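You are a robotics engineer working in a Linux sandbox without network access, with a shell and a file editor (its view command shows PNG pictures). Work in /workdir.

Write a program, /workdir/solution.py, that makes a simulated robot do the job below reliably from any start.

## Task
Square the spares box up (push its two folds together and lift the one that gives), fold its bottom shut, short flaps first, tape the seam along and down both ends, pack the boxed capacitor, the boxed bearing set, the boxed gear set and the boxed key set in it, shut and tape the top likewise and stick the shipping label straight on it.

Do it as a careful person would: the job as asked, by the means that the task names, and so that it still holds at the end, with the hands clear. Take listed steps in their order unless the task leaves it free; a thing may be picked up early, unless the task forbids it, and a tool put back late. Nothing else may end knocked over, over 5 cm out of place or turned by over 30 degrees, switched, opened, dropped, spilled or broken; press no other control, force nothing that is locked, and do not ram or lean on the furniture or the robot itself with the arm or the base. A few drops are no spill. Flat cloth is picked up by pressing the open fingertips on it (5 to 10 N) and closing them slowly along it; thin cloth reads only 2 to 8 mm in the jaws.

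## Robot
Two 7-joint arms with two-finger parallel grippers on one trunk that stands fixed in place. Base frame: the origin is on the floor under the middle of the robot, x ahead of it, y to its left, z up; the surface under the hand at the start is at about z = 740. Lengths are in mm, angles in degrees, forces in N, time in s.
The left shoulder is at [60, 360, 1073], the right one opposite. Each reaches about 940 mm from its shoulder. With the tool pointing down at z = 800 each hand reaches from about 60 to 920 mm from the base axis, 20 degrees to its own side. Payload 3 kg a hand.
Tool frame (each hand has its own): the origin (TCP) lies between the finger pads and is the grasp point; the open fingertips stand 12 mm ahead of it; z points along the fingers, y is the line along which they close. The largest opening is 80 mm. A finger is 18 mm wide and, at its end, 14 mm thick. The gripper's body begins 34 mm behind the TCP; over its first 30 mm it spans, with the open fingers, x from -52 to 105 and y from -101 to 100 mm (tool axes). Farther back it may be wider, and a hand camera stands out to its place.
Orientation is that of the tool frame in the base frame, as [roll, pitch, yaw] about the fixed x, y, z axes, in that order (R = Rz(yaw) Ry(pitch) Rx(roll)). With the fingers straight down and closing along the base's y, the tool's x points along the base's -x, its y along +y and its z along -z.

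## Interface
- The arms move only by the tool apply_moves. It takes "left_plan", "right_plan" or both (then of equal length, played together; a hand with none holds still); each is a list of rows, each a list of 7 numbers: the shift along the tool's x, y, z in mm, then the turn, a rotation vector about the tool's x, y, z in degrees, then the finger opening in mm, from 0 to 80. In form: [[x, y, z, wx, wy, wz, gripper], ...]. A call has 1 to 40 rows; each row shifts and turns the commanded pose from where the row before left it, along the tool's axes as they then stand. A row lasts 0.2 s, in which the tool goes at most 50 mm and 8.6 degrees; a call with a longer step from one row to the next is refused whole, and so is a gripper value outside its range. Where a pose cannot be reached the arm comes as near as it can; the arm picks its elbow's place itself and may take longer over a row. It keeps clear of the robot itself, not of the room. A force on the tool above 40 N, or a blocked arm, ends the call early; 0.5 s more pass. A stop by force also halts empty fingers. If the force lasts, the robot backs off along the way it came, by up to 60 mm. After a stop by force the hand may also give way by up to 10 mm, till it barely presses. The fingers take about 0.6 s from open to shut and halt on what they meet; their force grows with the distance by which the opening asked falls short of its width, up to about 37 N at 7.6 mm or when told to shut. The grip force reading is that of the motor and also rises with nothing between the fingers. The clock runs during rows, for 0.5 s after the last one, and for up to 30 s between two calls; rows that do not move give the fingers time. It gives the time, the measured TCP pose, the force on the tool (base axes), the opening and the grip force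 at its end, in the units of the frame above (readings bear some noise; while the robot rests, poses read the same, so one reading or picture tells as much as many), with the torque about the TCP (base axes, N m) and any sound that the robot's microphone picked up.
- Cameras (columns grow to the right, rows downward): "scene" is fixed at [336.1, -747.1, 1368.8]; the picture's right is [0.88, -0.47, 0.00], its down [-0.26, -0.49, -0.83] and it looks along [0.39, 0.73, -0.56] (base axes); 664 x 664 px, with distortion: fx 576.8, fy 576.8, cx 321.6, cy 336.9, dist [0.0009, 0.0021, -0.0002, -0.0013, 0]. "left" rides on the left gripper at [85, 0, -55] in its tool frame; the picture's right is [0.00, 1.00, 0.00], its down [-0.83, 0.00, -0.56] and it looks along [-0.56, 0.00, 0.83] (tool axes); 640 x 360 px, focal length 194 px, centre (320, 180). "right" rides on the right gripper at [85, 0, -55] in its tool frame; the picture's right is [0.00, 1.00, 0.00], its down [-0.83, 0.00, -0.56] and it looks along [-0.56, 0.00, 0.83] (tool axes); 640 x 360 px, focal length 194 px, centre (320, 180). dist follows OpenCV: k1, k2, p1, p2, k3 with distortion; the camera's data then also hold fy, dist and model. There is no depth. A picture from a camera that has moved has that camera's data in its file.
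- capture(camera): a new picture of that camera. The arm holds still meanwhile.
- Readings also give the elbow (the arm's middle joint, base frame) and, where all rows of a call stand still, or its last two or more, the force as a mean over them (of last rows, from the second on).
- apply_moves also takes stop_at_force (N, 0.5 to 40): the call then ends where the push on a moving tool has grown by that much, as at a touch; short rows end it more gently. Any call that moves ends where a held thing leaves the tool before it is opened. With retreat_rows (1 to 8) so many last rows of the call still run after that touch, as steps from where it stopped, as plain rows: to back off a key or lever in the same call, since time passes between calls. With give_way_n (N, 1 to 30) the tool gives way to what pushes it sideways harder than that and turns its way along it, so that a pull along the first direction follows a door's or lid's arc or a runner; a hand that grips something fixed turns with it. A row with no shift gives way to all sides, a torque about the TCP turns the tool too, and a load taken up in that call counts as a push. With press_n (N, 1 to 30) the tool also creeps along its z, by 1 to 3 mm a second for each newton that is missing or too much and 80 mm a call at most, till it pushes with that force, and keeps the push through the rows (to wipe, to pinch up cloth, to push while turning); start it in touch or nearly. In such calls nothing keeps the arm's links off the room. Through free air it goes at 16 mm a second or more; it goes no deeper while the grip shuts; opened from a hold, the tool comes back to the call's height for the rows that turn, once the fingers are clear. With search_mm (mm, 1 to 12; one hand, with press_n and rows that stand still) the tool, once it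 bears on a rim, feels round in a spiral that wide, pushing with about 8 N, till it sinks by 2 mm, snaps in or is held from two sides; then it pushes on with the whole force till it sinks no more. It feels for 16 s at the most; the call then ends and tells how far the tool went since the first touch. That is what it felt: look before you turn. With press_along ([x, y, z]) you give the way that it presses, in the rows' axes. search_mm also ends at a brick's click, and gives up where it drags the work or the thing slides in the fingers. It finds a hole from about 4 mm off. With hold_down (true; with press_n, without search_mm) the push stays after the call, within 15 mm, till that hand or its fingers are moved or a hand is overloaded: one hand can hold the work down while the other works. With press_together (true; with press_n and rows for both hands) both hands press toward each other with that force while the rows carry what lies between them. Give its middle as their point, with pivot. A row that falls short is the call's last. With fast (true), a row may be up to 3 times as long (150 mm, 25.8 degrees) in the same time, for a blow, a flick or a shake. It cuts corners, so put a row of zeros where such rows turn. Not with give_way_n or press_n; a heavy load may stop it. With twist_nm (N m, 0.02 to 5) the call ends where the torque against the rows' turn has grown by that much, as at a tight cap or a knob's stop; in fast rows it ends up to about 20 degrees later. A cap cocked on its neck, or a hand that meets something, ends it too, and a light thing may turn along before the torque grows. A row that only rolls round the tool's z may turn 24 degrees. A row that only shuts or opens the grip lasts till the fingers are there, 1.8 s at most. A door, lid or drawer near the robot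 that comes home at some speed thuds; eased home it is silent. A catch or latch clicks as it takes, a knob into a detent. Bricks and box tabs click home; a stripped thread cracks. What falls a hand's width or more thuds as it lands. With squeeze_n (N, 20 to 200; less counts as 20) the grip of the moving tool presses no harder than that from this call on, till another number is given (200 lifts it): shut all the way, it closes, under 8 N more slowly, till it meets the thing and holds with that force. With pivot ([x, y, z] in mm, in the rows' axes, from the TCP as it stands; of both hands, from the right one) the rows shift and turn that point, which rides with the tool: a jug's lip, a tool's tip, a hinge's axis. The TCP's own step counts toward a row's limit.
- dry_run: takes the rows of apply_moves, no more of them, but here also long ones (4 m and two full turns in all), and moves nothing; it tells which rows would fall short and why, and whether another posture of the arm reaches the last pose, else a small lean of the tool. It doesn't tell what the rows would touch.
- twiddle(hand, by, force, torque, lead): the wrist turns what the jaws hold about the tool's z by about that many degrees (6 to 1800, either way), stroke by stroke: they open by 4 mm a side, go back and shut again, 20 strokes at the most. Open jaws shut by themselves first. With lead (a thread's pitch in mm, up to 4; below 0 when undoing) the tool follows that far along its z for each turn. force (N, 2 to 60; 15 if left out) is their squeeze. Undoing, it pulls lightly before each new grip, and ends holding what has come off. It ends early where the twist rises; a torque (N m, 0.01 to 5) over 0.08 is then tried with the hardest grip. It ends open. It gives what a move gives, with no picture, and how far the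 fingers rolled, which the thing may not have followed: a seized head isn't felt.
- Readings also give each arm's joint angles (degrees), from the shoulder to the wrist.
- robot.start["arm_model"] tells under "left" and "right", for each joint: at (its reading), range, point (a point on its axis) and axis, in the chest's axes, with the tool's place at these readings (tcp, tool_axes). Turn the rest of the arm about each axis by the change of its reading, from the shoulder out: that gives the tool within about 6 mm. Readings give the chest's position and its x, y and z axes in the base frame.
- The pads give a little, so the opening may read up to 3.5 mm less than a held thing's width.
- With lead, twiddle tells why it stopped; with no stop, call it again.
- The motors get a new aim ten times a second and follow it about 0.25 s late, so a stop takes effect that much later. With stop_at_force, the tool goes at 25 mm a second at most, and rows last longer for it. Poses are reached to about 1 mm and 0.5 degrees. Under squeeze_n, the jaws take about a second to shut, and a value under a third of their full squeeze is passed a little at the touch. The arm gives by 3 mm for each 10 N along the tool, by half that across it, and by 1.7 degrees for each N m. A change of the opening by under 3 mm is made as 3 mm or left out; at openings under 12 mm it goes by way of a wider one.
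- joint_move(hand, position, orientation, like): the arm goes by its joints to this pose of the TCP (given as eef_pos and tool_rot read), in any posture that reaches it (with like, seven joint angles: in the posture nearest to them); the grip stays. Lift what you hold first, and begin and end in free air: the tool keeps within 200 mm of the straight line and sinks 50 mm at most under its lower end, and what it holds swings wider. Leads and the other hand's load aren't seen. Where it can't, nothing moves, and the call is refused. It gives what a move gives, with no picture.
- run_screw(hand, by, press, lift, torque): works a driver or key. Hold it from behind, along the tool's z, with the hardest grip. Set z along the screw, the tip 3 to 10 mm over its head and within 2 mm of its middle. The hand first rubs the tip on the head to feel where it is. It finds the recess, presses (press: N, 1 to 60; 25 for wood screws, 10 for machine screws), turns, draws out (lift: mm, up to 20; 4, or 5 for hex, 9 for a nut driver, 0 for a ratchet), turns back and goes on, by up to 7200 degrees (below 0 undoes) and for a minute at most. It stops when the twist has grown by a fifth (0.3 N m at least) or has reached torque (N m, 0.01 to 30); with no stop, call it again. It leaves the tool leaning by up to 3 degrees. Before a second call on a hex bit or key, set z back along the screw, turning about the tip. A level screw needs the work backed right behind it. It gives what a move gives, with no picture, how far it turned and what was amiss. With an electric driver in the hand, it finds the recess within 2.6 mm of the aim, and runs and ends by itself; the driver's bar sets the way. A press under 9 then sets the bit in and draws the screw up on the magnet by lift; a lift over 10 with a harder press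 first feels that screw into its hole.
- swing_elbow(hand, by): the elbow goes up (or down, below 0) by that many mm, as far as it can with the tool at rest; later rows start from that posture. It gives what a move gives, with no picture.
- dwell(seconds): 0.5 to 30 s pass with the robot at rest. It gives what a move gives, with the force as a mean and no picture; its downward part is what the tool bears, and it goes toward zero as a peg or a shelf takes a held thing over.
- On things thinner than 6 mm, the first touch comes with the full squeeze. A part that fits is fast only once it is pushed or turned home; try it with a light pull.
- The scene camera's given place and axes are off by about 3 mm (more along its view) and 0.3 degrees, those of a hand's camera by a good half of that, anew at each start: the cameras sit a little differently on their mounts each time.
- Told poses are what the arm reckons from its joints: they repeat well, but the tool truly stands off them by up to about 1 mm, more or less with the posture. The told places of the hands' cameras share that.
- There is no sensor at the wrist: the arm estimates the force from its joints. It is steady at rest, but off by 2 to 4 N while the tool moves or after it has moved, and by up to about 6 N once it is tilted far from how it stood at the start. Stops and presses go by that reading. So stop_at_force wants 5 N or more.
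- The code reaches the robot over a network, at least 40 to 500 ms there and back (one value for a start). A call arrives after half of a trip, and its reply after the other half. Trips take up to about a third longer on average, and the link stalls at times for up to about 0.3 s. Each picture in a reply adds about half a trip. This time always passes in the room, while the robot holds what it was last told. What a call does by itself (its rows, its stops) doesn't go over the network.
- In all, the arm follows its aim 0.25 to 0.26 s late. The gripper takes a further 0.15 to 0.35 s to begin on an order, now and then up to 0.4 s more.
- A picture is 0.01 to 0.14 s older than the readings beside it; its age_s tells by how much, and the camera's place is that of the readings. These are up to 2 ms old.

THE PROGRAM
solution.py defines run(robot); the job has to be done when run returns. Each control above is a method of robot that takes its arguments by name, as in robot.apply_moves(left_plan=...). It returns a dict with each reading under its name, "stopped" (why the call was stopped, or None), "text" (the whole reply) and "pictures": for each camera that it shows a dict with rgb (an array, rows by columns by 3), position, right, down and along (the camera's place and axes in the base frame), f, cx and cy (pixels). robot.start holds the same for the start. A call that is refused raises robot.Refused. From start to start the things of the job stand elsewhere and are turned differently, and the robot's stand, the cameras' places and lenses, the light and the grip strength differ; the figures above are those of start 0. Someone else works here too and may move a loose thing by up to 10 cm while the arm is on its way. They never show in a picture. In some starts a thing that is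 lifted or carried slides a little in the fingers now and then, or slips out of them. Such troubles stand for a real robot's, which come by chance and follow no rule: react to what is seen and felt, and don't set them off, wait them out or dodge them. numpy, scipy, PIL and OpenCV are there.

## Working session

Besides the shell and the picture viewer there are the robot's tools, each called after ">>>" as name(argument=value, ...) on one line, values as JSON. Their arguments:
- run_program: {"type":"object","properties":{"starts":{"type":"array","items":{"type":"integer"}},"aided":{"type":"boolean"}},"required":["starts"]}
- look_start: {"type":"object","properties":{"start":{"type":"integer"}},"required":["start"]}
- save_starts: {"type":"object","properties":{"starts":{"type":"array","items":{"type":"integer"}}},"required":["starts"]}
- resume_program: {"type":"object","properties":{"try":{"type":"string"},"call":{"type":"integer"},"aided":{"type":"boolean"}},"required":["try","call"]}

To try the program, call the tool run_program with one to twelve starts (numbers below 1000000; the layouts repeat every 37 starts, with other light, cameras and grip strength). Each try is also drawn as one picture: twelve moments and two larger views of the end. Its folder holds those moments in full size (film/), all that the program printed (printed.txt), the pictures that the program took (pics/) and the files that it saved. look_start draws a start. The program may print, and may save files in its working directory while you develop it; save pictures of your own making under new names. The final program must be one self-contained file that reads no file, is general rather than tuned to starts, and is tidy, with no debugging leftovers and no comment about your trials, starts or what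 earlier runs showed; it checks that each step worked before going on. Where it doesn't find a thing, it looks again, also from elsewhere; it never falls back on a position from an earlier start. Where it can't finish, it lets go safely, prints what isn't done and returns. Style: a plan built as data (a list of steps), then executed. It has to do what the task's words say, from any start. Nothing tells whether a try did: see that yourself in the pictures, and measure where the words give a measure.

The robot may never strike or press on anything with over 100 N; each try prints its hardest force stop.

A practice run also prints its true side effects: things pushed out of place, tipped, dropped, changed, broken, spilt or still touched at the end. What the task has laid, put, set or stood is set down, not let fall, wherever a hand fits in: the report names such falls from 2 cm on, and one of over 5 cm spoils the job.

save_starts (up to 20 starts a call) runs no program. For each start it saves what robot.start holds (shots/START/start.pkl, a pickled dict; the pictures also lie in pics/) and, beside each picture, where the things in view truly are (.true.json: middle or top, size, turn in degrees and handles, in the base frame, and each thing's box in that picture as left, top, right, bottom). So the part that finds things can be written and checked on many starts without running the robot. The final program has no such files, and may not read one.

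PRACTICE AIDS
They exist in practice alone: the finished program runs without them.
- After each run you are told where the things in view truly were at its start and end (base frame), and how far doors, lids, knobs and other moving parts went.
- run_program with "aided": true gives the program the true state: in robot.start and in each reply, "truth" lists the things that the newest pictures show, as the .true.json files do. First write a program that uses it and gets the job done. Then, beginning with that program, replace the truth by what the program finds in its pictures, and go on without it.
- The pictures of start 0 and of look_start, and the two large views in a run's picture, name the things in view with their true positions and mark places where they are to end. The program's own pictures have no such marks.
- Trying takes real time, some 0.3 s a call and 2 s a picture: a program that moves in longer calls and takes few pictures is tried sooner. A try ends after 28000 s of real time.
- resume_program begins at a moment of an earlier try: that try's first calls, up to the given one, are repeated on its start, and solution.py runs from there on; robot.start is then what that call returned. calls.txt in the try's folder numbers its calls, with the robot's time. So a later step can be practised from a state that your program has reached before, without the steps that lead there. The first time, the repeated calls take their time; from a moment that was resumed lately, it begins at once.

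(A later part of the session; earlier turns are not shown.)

```bash
cd /workdir && ls -la . src dev v | head -120
```

```text
.:
total 48
drwxr-xr-x  9 agent agent 4096 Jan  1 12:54 .
drwxr-xr-x 22 root  root  4096 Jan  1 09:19 ..
drwxr-xr-x  3 agent agent 4096 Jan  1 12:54 dev
drwxr-xr-x  2 agent agent 4096 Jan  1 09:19 pics
drwxr-xr-x 41 agent agent 4096 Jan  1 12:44 runs
drwxr-xr-x 39 agent agent 4096 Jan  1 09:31 shots
-rw-r--r--  1 agent agent 1615 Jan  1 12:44 solution.py
drwxr-xr-x  2 agent agent 4096 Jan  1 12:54 src
drwxr-xr-x  3 agent agent 4096 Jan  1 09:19 start0
drwxr-xr-x  2 agent agent 4096 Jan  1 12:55 v

dev:
total 40
drwxr-xr-x 3 agent agent 4096 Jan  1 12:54 .
drwxr-xr-x 9 agent agent 4096 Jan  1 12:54 ..
drwxr-xr-x 2 agent agent 4096 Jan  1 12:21 __pycache__
-rw-r--r-- 1 agent agent  382 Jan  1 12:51 data.py
-rw-r--r-- 1 agent agent 1674 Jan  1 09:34 geo.py
-rw-r--r-- 1 agent agent 2193 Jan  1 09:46 kin.py
-rw-r--r-- 1 agent agent 5442 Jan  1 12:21 lib.py
-rw-r--r-- 1 agent agent  532 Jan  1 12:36 show.py
-rw-r--r-- 1 agent agent  554 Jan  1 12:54 vis.py

src:
total 28
drwxr-xr-x 2 agent agent 4096 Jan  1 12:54 .
drwxr-xr-x 9 agent agent 4096 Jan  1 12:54 ..
-rw-r--r-- 1 agent agent 4546 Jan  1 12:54 10_head.py
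-rw-r--r-- 1 agent agent 2694 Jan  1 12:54 20_shapes.py
-rw-r--r-- 1 agent agent 7340 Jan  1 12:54 30_vision.py

v:
total 11500
drwxr-xr-x 2 agent agent    4096 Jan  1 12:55 .
drwxr-xr-x 9 agent agent    4096 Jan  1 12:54 ..
-rw-r--r-- 1 agent agent 2366760 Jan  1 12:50 a.png
-rw-r--r-- 1 agent agent  259022 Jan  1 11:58 b.png
-rw-r--r-- 1 agent agent 1034211 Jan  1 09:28 card.png
-rw-r--r-- 1 agent agent     366 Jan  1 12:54 lay0.pkl
-rw-r--r-- 1 agent agent     366 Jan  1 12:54 lay1.pkl
-rw-r--r-- 1 agent agent     366 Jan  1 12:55 lay10.pkl
-rw-r--r-- 1 agent agent     366 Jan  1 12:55 lay11.pkl
-rw-r--r-- 1 agent agent     366 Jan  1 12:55 lay12.pkl
-rw-r--r-- 1 agent agent     366 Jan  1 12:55 lay13.pkl
-rw-r--r-- 1 agent agent     366 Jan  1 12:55 lay14.pkl
-rw-r--r-- 1 agent agent     319 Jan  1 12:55 lay15.pkl
-rw-r--r-- 1 agent agent     366 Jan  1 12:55 lay16.pkl
-rw-r--r-- 1 agent agent     366 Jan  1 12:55 lay17.pkl
-rw-r--r-- 1 agent agent     366 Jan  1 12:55 lay18.pkl
-rw-r--r-- 1 agent agent     366 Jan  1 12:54 lay19.pkl
-rw-r--r-- 1 agent agent     366 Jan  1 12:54 lay2.pkl
-rw-r--r-- 1 agent agent     366 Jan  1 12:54 lay20.pkl
-rw-r--r-- 1 agent agent     366 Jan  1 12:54 lay21.pkl
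-rw-r--r-- 1 agent agent     366 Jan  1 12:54 lay22.pkl
-rw-r--r-- 1 agent agent     366 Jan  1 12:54 lay23.pkl
-rw-r--r-- 1 agent agent     366 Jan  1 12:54 lay24.pkl
-rw-r--r-- 1 agent agent     366 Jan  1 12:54 lay25.pkl
-rw-r--r-- 1 agent agent     366 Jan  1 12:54 lay26.pkl
-rw-r--r-- 1 agent agent     366 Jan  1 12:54 lay27.pkl
-rw-r--r-- 1 agent agent     366 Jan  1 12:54 lay28.pkl
-rw-r--r-- 1 agent agent     366 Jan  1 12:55 lay29.pkl
-rw-r--r-- 1 agent agent     366 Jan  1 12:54 lay3.pkl
-rw-r--r-- 1 agent agent     366 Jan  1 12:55 lay30.pkl
-rw-r--r-- 1 agent agent     366 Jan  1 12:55 lay31.pkl
-rw-r--r-- 1 agent agent     366 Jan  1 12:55 lay32.pkl
-rw-r--r-- 1 agent agent     366 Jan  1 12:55 lay33.pkl
-rw-r--r-- 1 agent agent     366 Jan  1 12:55 lay34.pkl
-rw-r--r-- 1 agent agent     366 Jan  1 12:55 lay35.pkl
-rw-r--r-- 1 agent agent     366 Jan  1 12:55 lay36.pkl
-rw-r--r-- 1 agent agent     366 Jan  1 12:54 lay4.pkl
-rw-r--r-- 1 agent agent     366 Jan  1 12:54 lay5.pkl
-rw-r--r-- 1 agent agent     366 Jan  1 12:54 lay6.pkl
-rw-r--r-- 1 agent agent     366 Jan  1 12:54 lay7.pkl
-rw-r--r-- 1 agent agent     366 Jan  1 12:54 lay8.pkl
-rw-r--r-- 1 agent agent     366 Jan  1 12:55 lay9.pkl
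-rw-r--r-- 1 agent agent 4357269 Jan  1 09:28 m1.png
-rw-r--r-- 1 agent agent 3578757 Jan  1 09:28 m2.png
-rw-r--r-- 1 agent agent    1949 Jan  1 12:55 o1.txt
-rw-r--r-- 1 agent agent    1848 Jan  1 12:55 o2.txt
-rw-r--r-- 1 agent agent    1340 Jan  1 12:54 t1.py
```

```bash
cd /workdir && cat src/10_head.py src/20_shapes.py src/30_vision.py
```

```text
"""Set up a folding box, pack four boxed parts in it, tape it shut and label it.

The job is the list PLAN at the end of this file. Every step looks before it acts, checks its
result and is tried again if the check fails. Lengths are in mm, angles in degrees.
"""
import re
from dataclasses import dataclass, replace

import cv2
import numpy as np
from scipy.spatial.transform import Rotation

X, Y, Z = np.eye(3)
HANDS = ("left", "right")
SIDE = {"left": 1, "right": -1}
TABLE = 740.0
TIP = 12.0                      # the fingertips stand this far ahead of the TCP

# The box: half sizes to the inner faces, and heights above the middle of its walls.
HALF_LONG, HALF_WIDE, CARD = 110.0, 75.0, 3.5
LONG_HINGE, SHORT_HINGE, FLAP = 50.5, 47.0, 77.0
LID = 52.5                      # outer face of shut flaps
REACH_OF_FLAPS = LONG_HINGE + FLAP

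# The tape gun, lying on its side: along it from its middle, and to its left.
GUN_GRIP, GUN_ROLLER, GUN_HUB = (-36.0, -18.0), (142.0, -52.0), (36.0, 9.0)
GUN_HANDLE_WIDTH, GUN_GRIP_HEIGHT, ROLLER = 22.0, 28.0, 12.5

LABEL_LONG, LABEL_WIDE, LABEL_HEIGHT = 114.0, 76.0, 75.0
BOARD_SIZE = (200.0, 220.0, 12.0)

# Colours as log(red / green) and log(blue / green), with the grey of the hand at zero.
COLOUR = {
    "grey": (0.0, 0.0), "table": (-0.13, -0.02), "card": (0.17, -0.27), "tape": (0.42, -0.78),
    "red": (1.0, -0.1), "blue": (-0.42, 0.41), "green": (-0.56, -0.47), "orange": (0.65, -0.82),
}


@dataclass(frozen=True)
class Part:
    """A boxed part, and the quarter of the box's floor that it goes to."""
    name: str
    colour: str
    size: tuple
    along: int
    across: int


PARTS = (
    Part("capacitor", "blue", (62, 42, 30), 1, 1),
    Part("bearing set", "green", (52, 40, 28), 1, -1),
    Part("gear set", "orange", (66, 48, 34), -1, 1),
    Part("key set", "red", (58, 36, 26), -1, -1),
)


class Trouble(Exception):
    """A step did not go as it should."""


# ---------------------------------------------------------------------------- geometry

def sin(degrees):
    return np.sin(np.radians(degrees))


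def cos(degrees):
    return np.cos(np.radians(degrees))


def unit(vector):
    return vector / np.linalg.norm(vector, axis=-1, keepdims=True)


def wrap(degrees, period=360.0):
    return (degrees + period / 2) % period - period / 2


def ramp(value, low, high):
    return np.clip((value - low) / (high - low), 0.0, 1.0)


def turn(axis, degrees):
    return Rotation.from_rotvec(unit(axis) * degrees, degrees=True).as_matrix()


def steps(start, end, size):
    """Even values from start to end, at most size apart."""
    return np.linspace(start, end, int(abs(end - start) / size) + 2)


def tool(fingers, camera):
    """Tool axes with the fingers along one direction and the camera toward the other."""
    z = unit(fingers)
    x = unit(camera - z * (camera @ z))
    return np.column_stack([x, np.cross(z, x), z])


def leaning(toward, degrees):
    """Direction of the fingers of an upright hand whose wrist leans toward one side."""
    return -Z * cos(degrees) - toward * sin(degrees)


def tips_at(point, fingers, camera, opening=None):
    """The waypoint that puts the fingertips at a point."""
    axes = tool(fingers, camera)
    return point - TIP * axes[:, 2], axes, opening


def shifted(waypoint, by=0.0, opening=None):
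    return waypoint[0] + by, waypoint[1], opening


@dataclass(frozen=True)
class Frame:
    """A place on the table with a heading; u points along it and v to its left."""
    x: float
    y: float
    yaw: float

    @property
    def u(self):
        return np.array([cos(self.yaw), sin(self.yaw), 0.0])

    @property
    def v(self):
        return np.cross(Z, self.u)

    def at(self, along=0.0, across=0.0, up=0.0):
        return np.array([self.x, self.y, TABLE + up]) + self.u * along + self.v * across

    def place(self, points):
        return self.at() + np.asarray(points, float) @ np.array([self.u, self.v, Z])

    def moved(self, along=0.0, across=0.0, by=0.0):
        x, y, _ = self.at(along, across)
        return Frame(x, y, self.yaw + by)

    def facing(self, yaw, period=180.0):
        """The same place, with the equivalent heading that is nearest to yaw."""
        return replace(self, yaw=yaw + wrap(self.yaw - yaw, period))

    def toward(self, other, share):
        a, b = np.array([self.x, self.y, self.yaw]), np.array([other.x, other.y, other.yaw])
        return Frame(*(a + (b - a) * share))

    def distance(self, other):
        return np.hypot(self.x - other.x, self.y - other.y)


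# ---------------------------------------------------------------------------- shapes
# A shape is a list of convex polygons in a Frame's axes, with heights above the table.

def rectangle(length, width, height, along=0.0, across=0.0):
    corners = np.array([(-1, -1), (1, -1), (1, 1), (-1, 1)]) * (length / 2, width / 2)
    return np.column_stack([corners + (along, across), np.full(4, height)])


def disc(centre, radius, height):
    angles = np.arange(0, 360, 20)
    return np.column_stack([centre[0] + radius * cos(angles), centre[1] + radius * sin(angles),
                            np.full(len(angles), height)])


def cuboid(length, width, low, high, along=0.0, across=0.0):
    foot, top = (rectangle(length, width, z, along, across) for z in (low, high))
    return [foot, top] + [np.array([foot[i - 1], foot[i], top[i], top[i - 1]]) for i in range(4)]


def tube(corner=90.0, upper=(0, 0), lower=(0, 0)):
    """The box about its own middle, with z along its walls' folds.

    corner is the angle between its walls; upper and lower tell how far the short and the long
    flaps at each end are folded in.
    """
    long, short = X * (2 * HALF_LONG + CARD), (X * cos(corner) + Y * sin(corner)) * (2 * HALF_WIDE + CARD)
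    folds = [(a * long + b * short) / 2 for a, b in ((-1, -1), (1, -1), (1, 1), (-1, 1))]
    shape = []
    for i in range(4):
        along = unit(folds[i] - folds[i - 1])
        inward, is_long = np.cross(Z, along), i % 2
        a, b = (fold - inward * CARD / 2 for fold in (folds[i - 1] - along, folds[i] + along))
        hinge = LONG_HINGE if is_long else SHORT_HINGE
        shape.append(np.array([a - Z * hinge, b - Z * hinge, b + Z * hinge, a + Z * hinge]))
        a, b = a + along * CARD, b - along * CARD
        for end, angle in ((Z, upper[is_long]), (-Z, lower[is_long])):
            flap = (end * cos(angle) + inward * sin(angle)) * (FLAP - 1)
            shape.append(np.array([a, b, b + flap, a + flap]) + end * hinge)
    return shape


def grounded(shape, axes=np.eye(3)):
    """A shape turned by a rotation and stood on the table."""
    shape = [polygon @ axes.T for polygon in shape]
    lowest = min(polygon[:, 2].min() for polygon in shape)
    return [polygon - Z * lowest for polygon in shape]


def lying_tube(corner):
    """The opened box on its long wall, with its bottom flaps toward -v."""
    return grounded(tube(corner), turn(X, 90))


SHUT, OPEN = (90, 90), (0, 0)
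FLAT_BOX = cuboid(370, 2 * REACH_OF_FLAPS, 1, 9)
BOARD = cuboid(*BOARD_SIZE[:2], 0, BOARD_SIZE[2])
LABEL = [rectangle(LABEL_LONG, LABEL_WIDE, LABEL_HEIGHT)]
GUN_RED = cuboid(133, GUN_HANDLE_WIDTH, 14, 44, -87, GUN_GRIP[1]) + [disc(GUN_HUB, 33, 58)]


# ---------------------------------------------------------------------------- seeing

def chroma(rgb):
    rgb = rgb + 4.0
    return np.log(rgb[..., [0, 2]] / rgb[..., 1:2])


def hand_grey(picture):
    """Colour cast of a hand camera, read off the hand's body at the picture's lower edge."""
    return chroma(np.median(picture["rgb"][350:358, 200:440].reshape(-1, 3), axis=0))


class View:
    """A hand camera's picture, as maps that tell how much each pixel looks like something."""

    def __init__(self, picture, grey, opening):
        self.eye = np.array(picture["position"], float)
        self.axes = np.array([picture[key] for key in ("right", "down", "along")], float)
        self.focal, self.centre = picture["f"], np.array([picture["cx"], picture["cy"]], float)
        rgb = cv2.GaussianBlur(picture["rgb"].astype(np.float32), (0, 0), 0.6)
        self.chroma = (chroma(rgb) - grey).astype(np.float32)
        self.light = np.log(rgb.mean(axis=2) + 4.0)
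        rows, columns = np.indices(self.light.shape)
        off = np.abs(columns - self.centre[0]) - 0.95 * opening
        self.hidden = (rows > 340) | ((rows > 228) & (off > -10) & (off < 45 + (rows - 228)))
        self.hidden[[0, -1]] = self.hidden[:, [0, -1]] = True

    def pixels(self, points):
        local = (points - self.eye) @ self.axes.T
        return self.centre + self.focal * local[..., :2] / np.maximum(local[..., 2:], 1.0)

    def points(self, pixels, height):
        """Where the rays through some pixels meet the level plane at a height above the table."""
        rays = (pixels - self.centre) / self.focal @ self.axes[:2] + self.axes[2]
        return self.eye + rays * (TABLE + height - self.eye[2]) / np.minimum(rays[..., 2:], -1e-3)

    def read(self, image, points):
        """Values of a map at a table of points; NaN where they are out of sight."""
        where = self.pixels(points).astype(np.float32)
        image = np.where(self.hidden, np.nan, image).astype(np.float32)
        return cv2.remap(image, where, None, cv2.INTER_LINEAR, borderValue=np.nan)

    def like(self, colours, others):
        near, far = (np.min([np.linalg.norm(self.chroma - COLOUR[name], axis=2) for name in names], axis=0)
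                     for names in (colours, others))
        return ramp(far / (near + far + 1e-6), 0.25, 0.75)

    def only(self, colour):
        return self.like([colour], [name for name in COLOUR if name != colour])

    def card(self):
        return ramp(self.chroma[..., 0] - self.chroma[..., 1], 0.06, 0.36)

    def red(self):
        return self.like(["red"], ["table", "card", "tape", "orange"])

    def bright(self):
        return self.light / 0.7


def outline(view, shape, frame, gap, spacing):
    """Pairs of points just inside and just outside a shape's outline, as a view would see it."""
    cover = np.zeros(view.light.shape, np.uint8)
    points, normals = [], []
    for polygon in shape:
        corners = frame.place(polygon)
        cv2.fillConvexPoly(cover, np.round(view.pixels(corners).clip(-2e3, 2e3) * 16).astype(np.int32), 1, shift=4)
        for a, b in zip(corners, np.roll(corners, 1, axis=0)):
            count = max(1, round(np.linalg.norm(b - a) / spacing))
            edge = a + np.outer((np.arange(count) + 0.5) / count, b - a)
            points.append(edge)
            normals.append(unit(np.cross(b - a, edge - view.eye) + 1e-9))
    points, normals = np.vstack(points), np.vstack(normals)
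    probe = normals * 2.5 * np.linalg.norm(points - view.eye, axis=1, keepdims=True) / view.focal
    ahead, behind = view.read(cover, np.stack([points + probe, points - probe]))
    keep = np.abs(ahead - behind) > 0.6
    inward = normals[keep] * np.sign(ahead - behind)[keep, None] * gap
    pairs = np.stack([points[keep] + inward, points[keep] - inward])
    return (pairs - frame.at()) @ np.array([frame.u, frame.v, Z]).T


def contrast(view, image, pairs, poses):
    """For each pose (x, y, yaw), the summed fall of a map from inner to outer points."""
    sums = []
    for chunk in np.array_split(poses, len(poses) // 4000 + 1):
        x, y, c, s = chunk[:, :1], chunk[:, 1:2], cos(chunk[:, 2:]), sin(chunk[:, 2:])
        inner, outer = (view.read(image, np.stack(np.broadcast_arrays(
            x + c * a - s * b, y + s * a + c * b, TABLE + z), axis=-1)) for a, b, z in pairs.transpose(0, 2, 1))
        sums.append(np.nansum(np.clip(inner - outer, -1, 1), axis=1))
    return np.concatenate(sums)


def fit(evidence, shape, guess, reach=(20, 20), swing=10, coarse=6.0):
    """Find a shape by its outline, within reach of a guess and turned by swing at most.

    evidence is a list of (view, map). Returns the frame and the share of the outline that fits.
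    """
    radius = max(np.hypot(*polygon[:, :2].T).max() for polygon in shape)
    spacing, pitch, quality = radius / 16, coarse, 0.0
    while True:
        angle = np.degrees(pitch / radius)
        ranges = [np.arange(-(span // size), span // size + 1) * size
                  for span, size in zip((*reach, swing), (pitch, pitch, angle))]
        poses = np.stack(np.meshgrid(*ranges), axis=-1).reshape(-1, 3) + (guess.x, guess.y, guess.yaw)
        total, count = np.zeros(len(poses)), 0
        for view, image in evidence:
            pixel = np.linalg.norm(guess.at() - view.eye) / view.focal
            pairs = outline(view, shape, guess, max(pitch, 1.5 * pixel), spacing * (3 if pitch == coarse else 1))
            if pairs.size:
                total += contrast(view, image, pairs, poses)
                count += pairs.shape[1]
        if count < 8:
            return guess, 0.0
        guess, quality = Frame(*poses[total.argmax()]), total.max() / count
        if pitch < 0.6:
            return guess, quality
        reach, swing, pitch = (1.6 * pitch, 1.6 * pitch), 1.6 * angle, pitch / 2


def table_edge(view):
    """x of the table's front edge."""
    xs, ys = np.arange(250.0, 650.0, 2.0), view.eye[1] + np.arange(-300.0, 300.0, 10.0)
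    grid = np.stack(np.broadcast_arrays(xs[:, None], ys, TABLE), axis=-1)
    seen = np.nan_to_num(view.read(view.only("table"), grid)).mean(axis=1)
    return xs[np.argmax(seen > 0.5 * seen.max())]


def slot_side(views, frame):
    """Above zero if the slots between the upper flaps of the flat box lie toward -u."""
    across = np.r_[-118:-60:4, 62:120:4]
    depth = np.zeros(2)
    for view in views:
        for i, side in enumerate((-1, 1)):
            grid = np.array([[frame.at(side * along, b, 9) for b in across] for along in range(23, 48)])
            light = view.read(view.light, grid)
            dips = np.median(light, axis=0) - light.min(axis=0)
            depth[i] += np.nansum(dips)
    return depth[0] - depth[1]


def blobs(view, image, height, least):
    """Places and areas (mm²) of the patches of a map, largest first, at a height above the table."""
    mask = ((image > 0.6) & ~view.hidden).astype(np.uint8)
    _, _, stats, centres = cv2.connectedComponentsWithStats(mask)
    found = []
    for pixels, point in zip(stats[1:, cv2.CC_STAT_AREA], view.points(centres[1:], height)):
        area = pixels * ((point - view.eye) @ view.axes[2] / view.focal) ** 2
        if area > least and pixels > 8:
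            found.append((area, point))
    return [point for _, point in sorted(found, key=lambda blob: -blob[0])]
```

```bash
cd /workdir && cat dev/lib.py dev/kin.py dev/show.py dev/vis.py dev/data.py
```

```text
import numpy as np, os, sys, time, pickle
from scipy.spatial.transform import Rotation as Rot
X,Y,Z=np.eye(3)
def A(*a): return np.array(a,float)
def unit(v): v=np.array(v,float); return v/np.linalg.norm(v)
def rot(axis,deg): return Rot.from_rotvec(unit(axis)*deg,degrees=True).as_matrix()
def tool(z,x):
    z=unit(z); x=unit(np.array(x,float)-z*(np.array(x,float)@z))
    return np.column_stack([x,np.cross(z,x),z])
CT=Rot.from_matrix(np.array([[0,1,0],[-.8275,0,-.5615],[-.5615,0,.8275]]).T).as_matrix()
def campose(target,along,dist,right):
    along=unit(along); right=unit(np.array(right,float)-along*(np.array(right,float)@along))
    R=np.column_stack([right,np.cross(along,right),along])@CT.T
    return np.array(target,float)-along*dist-R@A(85,0,-55),R
np.set_printoptions(precision=1,suppress=True,linewidth=200)
class Bot:
    def __init__(s,robot):
        s.robot=robot; s.r=robot.start; s.T={}
        s.g={h:min(80.,max(0.,float(s.r[h+'_width']))) if h+'_width' in s.r else 80. for h in('left','right')}
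        s.upd(robot.start)
        if 'left_eef_pos' not in s.r: s.upd(robot.dwell(seconds=.5))
        s.cmd={h:s.pose(h) for h in s.g}
        for h in s.g:
            s.g[h]=float(np.clip(s.r[h+'_width'],0,80)) if s.r[h+'_gripper_force']<5 else 0.
    def upd(s,r):
        if 'left_eef_pos' in r: s.r=r
        for t in r.get('truth',[]): s.T[t['name'].replace('spares box ','')]=t
        return r
    def pose(s,h): return np.array(s.r[h+'_eef_pos'],float), Rot.from_euler('xyz',s.r[h+'_tool_rot'],degrees=True).as_matrix()
    def f(s,h): return np.array(s.r[h+'_ft_force'],float)
    def plan(s,paths,step=45,turn=8):
        """paths: {hand:[(p,R,g),...]} equal lengths"""
        cur={h:s.cmd[h] for h in paths}; out={h:[] for h in paths}
        for k in range(len(next(iter(paths.values())))):
            n=1
            for h in paths:
                p,R=cur[h]; p2,R2=paths[h][k][:2]
                n=max(n,int(np.ceil(max(np.linalg.norm(p2-p)/step,Rot.from_matrix(R.T@R2).magnitude()*180/np.pi/turn))))
            for h in paths:
                p,R=cur[h]; w=paths[h][k]; p2,R2=w[:2]
                if len(w)>2 and w[2] is not None: s.g[h]=float(w[2])
                rv=Rot.from_matrix(R.T@R2).as_rotvec(degrees=True)
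                for i in range(n):
                    out[h].append([*map(float,R.T@(p2-p)/n),*map(float,rv/n),s.g[h]]); R=R@Rot.from_rotvec(rv/n,degrees=True).as_matrix()
                cur[h]=(p2,R2)
        return out
    def move(s,paths,step=45,turn=8,hold=0,**kw):
        out=s.plan(paths,step,turn)
        for h in out: out[h]+=[[0,0,0,0,0,0,s.g[h]]]*hold
        n=len(next(iter(out.values())))
        for i in range(0,n,40):
            r=s.upd(s.robot.apply_moves(**{h+'_plan':out[h][i:i+40] for h in out},**kw))
            if r['stopped']: break
        for h in paths: s.cmd[h]=(np.array(paths[h][-1][0],float),paths[h][-1][1])
        if r['stopped'] or 'out of reach' in r['text'] or any(k in kw for k in('press_n','give_way_n')):
            for h in paths: s.cmd[h]=s.pose(h)
        for h in paths:
            p,R=s.pose(h); p2,R2=paths[h][-1][:2]
            e=np.linalg.norm(p-p2); a=Rot.from_matrix(R.T@R2).magnitude()*180/np.pi
            if (e>15 or a>4) and not kw: print('  OFF',h,p-p2,round(a,1),s.r[h+'_joint angles'])
        s.extra(r)
        return r
    def extra(s,r):
        for l in r['text'].split('\n'):
            if not l.startswith(('time','left_','right_','chest','left joints','right joints','hardest','stops so far')): print('  >>',l[:250])
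    def go(s,h,p,R=None,g=None,**kw):
        return s.move({h:[(np.array(p,float),s.cmd[h][1] if R is None else R,g)]},**kw)
    def grip(s,h,g,**kw):
        s.g[h]=float(g); r=s.upd(s.robot.apply_moves(**{h+'_plan':[[0,0,0,0,0,0,float(g)]]*2},**kw)); s.extra(r); return r
    def jm(s,h,p,R,like=None):
        kw={} if like is None else {'like':like}
        r=s.upd(s.robot.joint_move(hand=h,position=list(map(float,p)),orientation=list(map(float,Rot.from_matrix(R).as_euler('xyz',degrees=True))),**kw)); s.extra(r); s.cmd[h]=s.pose(h); return r
    def cap(s,c): return s.upd(s.robot.capture(camera=c))['pictures'][c]
    def st(s,tag=''):
        print(tag,'t',s.r['time'],*[f"{h[0]} {s.pose(h)[0]} F{s.f(h)} w{s.r[h+'_width']}" for h in('left','right')])
    def ang(s):
        g=lambda n: s.T.get(n,{}).get('now')
        print('    wall',g('left wall'),g('right wall'),'bot LRFB',[g(f'{w} bottom flap') for w in('left','right','front','back')],'top',[g(f'{w} top flap') for w in('left','right','front','back')], s.T.get('spares box',{}).get('centre'), s.T.get('spares box',{}).get('yaw'), s.T.get('spares box',{}).get('tilt'))
def boxframe(b,up=1):
    """centre (at mid height) and u, for a standing box; from truth. up=1 bottom up"""
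    t=b.T['spares box']; a=np.radians(t['yaw']); u=A(np.cos(a),np.sin(a),0)
    c=A(*t['centre']); v=np.cross(Z,u)
    return c+v*up*76.75,u,v
from kin import ARM
def posture(h,p,R):
    best=None
    for q7 in(20,-70,-160,100):
        q,e=ARM[h].ik(np.array(p,float),R,[10,10,5,120,0,65,q7],it=40)
        cost=e*10+np.sum(((q-A(10,10,5,120,0,65,-45))/A(80,60,60,80,120,100,200))**2)+max(0,15-ARM[h].margin(q))
        if best is None or cost<best[0]: best=(cost,q,e)
    return best[1],best[2]
def fly(b,h,p,R):
    q,e=posture(h,p,R); t=b.r['time']
    b.jm(h,p,R,like=[float(x) for x in q]); b.cmd[h]=(np.array(p,float),R)
    return q
import numpy as np, pickle
from scipy.spatial.transform import Rotation as Rot
S=pickle.load(open('/workdir/shots/0/start.pkl','rb')); M=S['arm_model']; CH=np.array([0,0,1073.])
def rod(a,t):
    K=np.array([[0,-a[2],a[1]],[a[2],0,-a[0]],[-a[1],a[0],0]]); return np.eye(3)+np.sin(t)*K+(1-np.cos(t))*K@K
class Arm:
    def __init__(s,h):
        m=M[h]; s.q0=np.array(m['at']); s.lim=np.array(m['range']); s.P=np.array(m['point'])+CH; s.a=np.array(m['axis']); s.a/=np.linalg.norm(s.a,axis=1)[:,None]
        s.tcp=np.array(m['tcp'])+CH; s.R0=Rot.from_matrix(np.array(m['tool_axes']).T).as_matrix()
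    def fk(s,q):
        R=np.eye(3); t=np.zeros(3); P=[];Ax=[]
        for i in range(7):
            P.append(R@s.P[i]+t); Ax.append(R@s.a[i]); Ri=rod(s.a[i],np.radians(q[i]-s.q0[i]))
            t=R@(s.P[i]-Ri@s.P[i])+t; R=R@Ri
        return R@s.tcp+t,R@s.R0,np.array(P),np.array(Ax)
    def ik(s,p,R,q,it=60,null=.3):
        q=np.array(q,float); mid=s.lim.mean(1); half=(s.lim[:,1]-s.lim[:,0])/2
        for k in range(it):
            pc,Rc,P,Ax=s.fk(q)
            e=np.r_[(p-pc)/300,Rot.from_matrix(R@Rc.T).as_rotvec()]
            J=np.vstack([np.cross(Ax,pc-P).T/300,Ax.T])
            Ji=J.T@np.linalg.inv(J@J.T+1e-4*np.eye(6))
            x=(q-mid)/half; g=-(x**7)*null*(k<it-8)
            dq=Ji@e+(np.eye(7)-Ji@J)@g
            dq*=min(1,.3/(np.abs(dq).max()+1e-9))
            q=np.clip(q+np.degrees(dq),s.lim[:,0],s.lim[:,1])
            if np.abs(dq).max()<2e-4: break
        pc,Rc,_,_=s.fk(q)
        return q,np.linalg.norm(p-pc)+Rot.from_matrix(R@Rc.T).magnitude()*300
    def margin(s,q): return np.minimum(q-s.lim[:,0],s.lim[:,1]-q).min()
    def follow(s,poses,q=None,it=12):
        q=s.q0 if q is None else q; out=[]
        for p,R in poses:
            p0,R0,_,_=s.fk(q); rv=Rot.from_matrix(R0.T@R).as_rotvec()
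            n=int(max(np.linalg.norm(p-p0)/40,np.linalg.norm(rv)/.14))+1; worst=0; mg=999
            for i in range(1,n+1):
                q,e=s.ik(p0+(p-p0)*i/n,R0@Rot.from_rotvec(rv*i/n).as_matrix(),q,it); worst=max(worst,e); mg=min(mg,s.margin(q))
            out.append((q.copy(),worst,mg))
        return out
ARM={h:Arm(h) for h in('left','right')}
import sys,glob; sys.path.insert(0,'/workdir/dev')
from geo import *
# usage: show.py run cams idx cols scale
d=sorted(glob.glob('/workdir/runs/'+(sys.argv[1] if sys.argv[1]!='-' else '')+'*'))[-1]+'/'
f=sorted([p for p in glob.glob(d+'pics/*.png') if p.split('_')[-1][0] in sys.argv[2]],key=lambda p:int(p.split('/')[-1].split('_')[0]))
f=eval('f['+sys.argv[3]+']') if ':' in sys.argv[3] else [f[int(i)] for i in sys.argv[3].split(',')]
print([p.split('/')[-1][:-4] for p in f]); sheet(f,int(sys.argv[4]),scale=float(sys.argv[5]))
import sys; sys.path.insert(0,'/workdir/dev')
import data; from data import truth,load,sheet,glob,json
exec(''.join(open(f).read() for f in sorted(glob.glob('/workdir/src/[123]*.py'))))
np.set_printoptions(precision=1,suppress=True,linewidth=200)
def draw(pic,view,items):
    im=pic['rgb'].copy()
    for shape,fr in items:
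        for p in shape: cv2.polylines(im,[np.round(view.pixels(fr.place(p))*16).astype(np.int32)],True,(255,0,255),1,cv2.LINE_AA,4)
    return im
def err(fr,x,y,yaw,per=360): return np.array([fr.x-x,fr.y-y,wrap(fr.yaw-yaw,per)])
import sys,json,glob; sys.path.insert(0,'/workdir/dev')
from geo import *
def truth(s):
    T={}
    for f in glob.glob(f'/workdir/shots/{s}/pics/*.true.json'):
        for t in json.load(open(f))['things']: T[t['name']]=t
    return T
def frame(t):
    a=np.radians(t['yaw']); return np.array(t['centre'],float),np.array([np.cos(a),np.sin(a),0]),np.array([-np.sin(a),np.cos(a),0])
```

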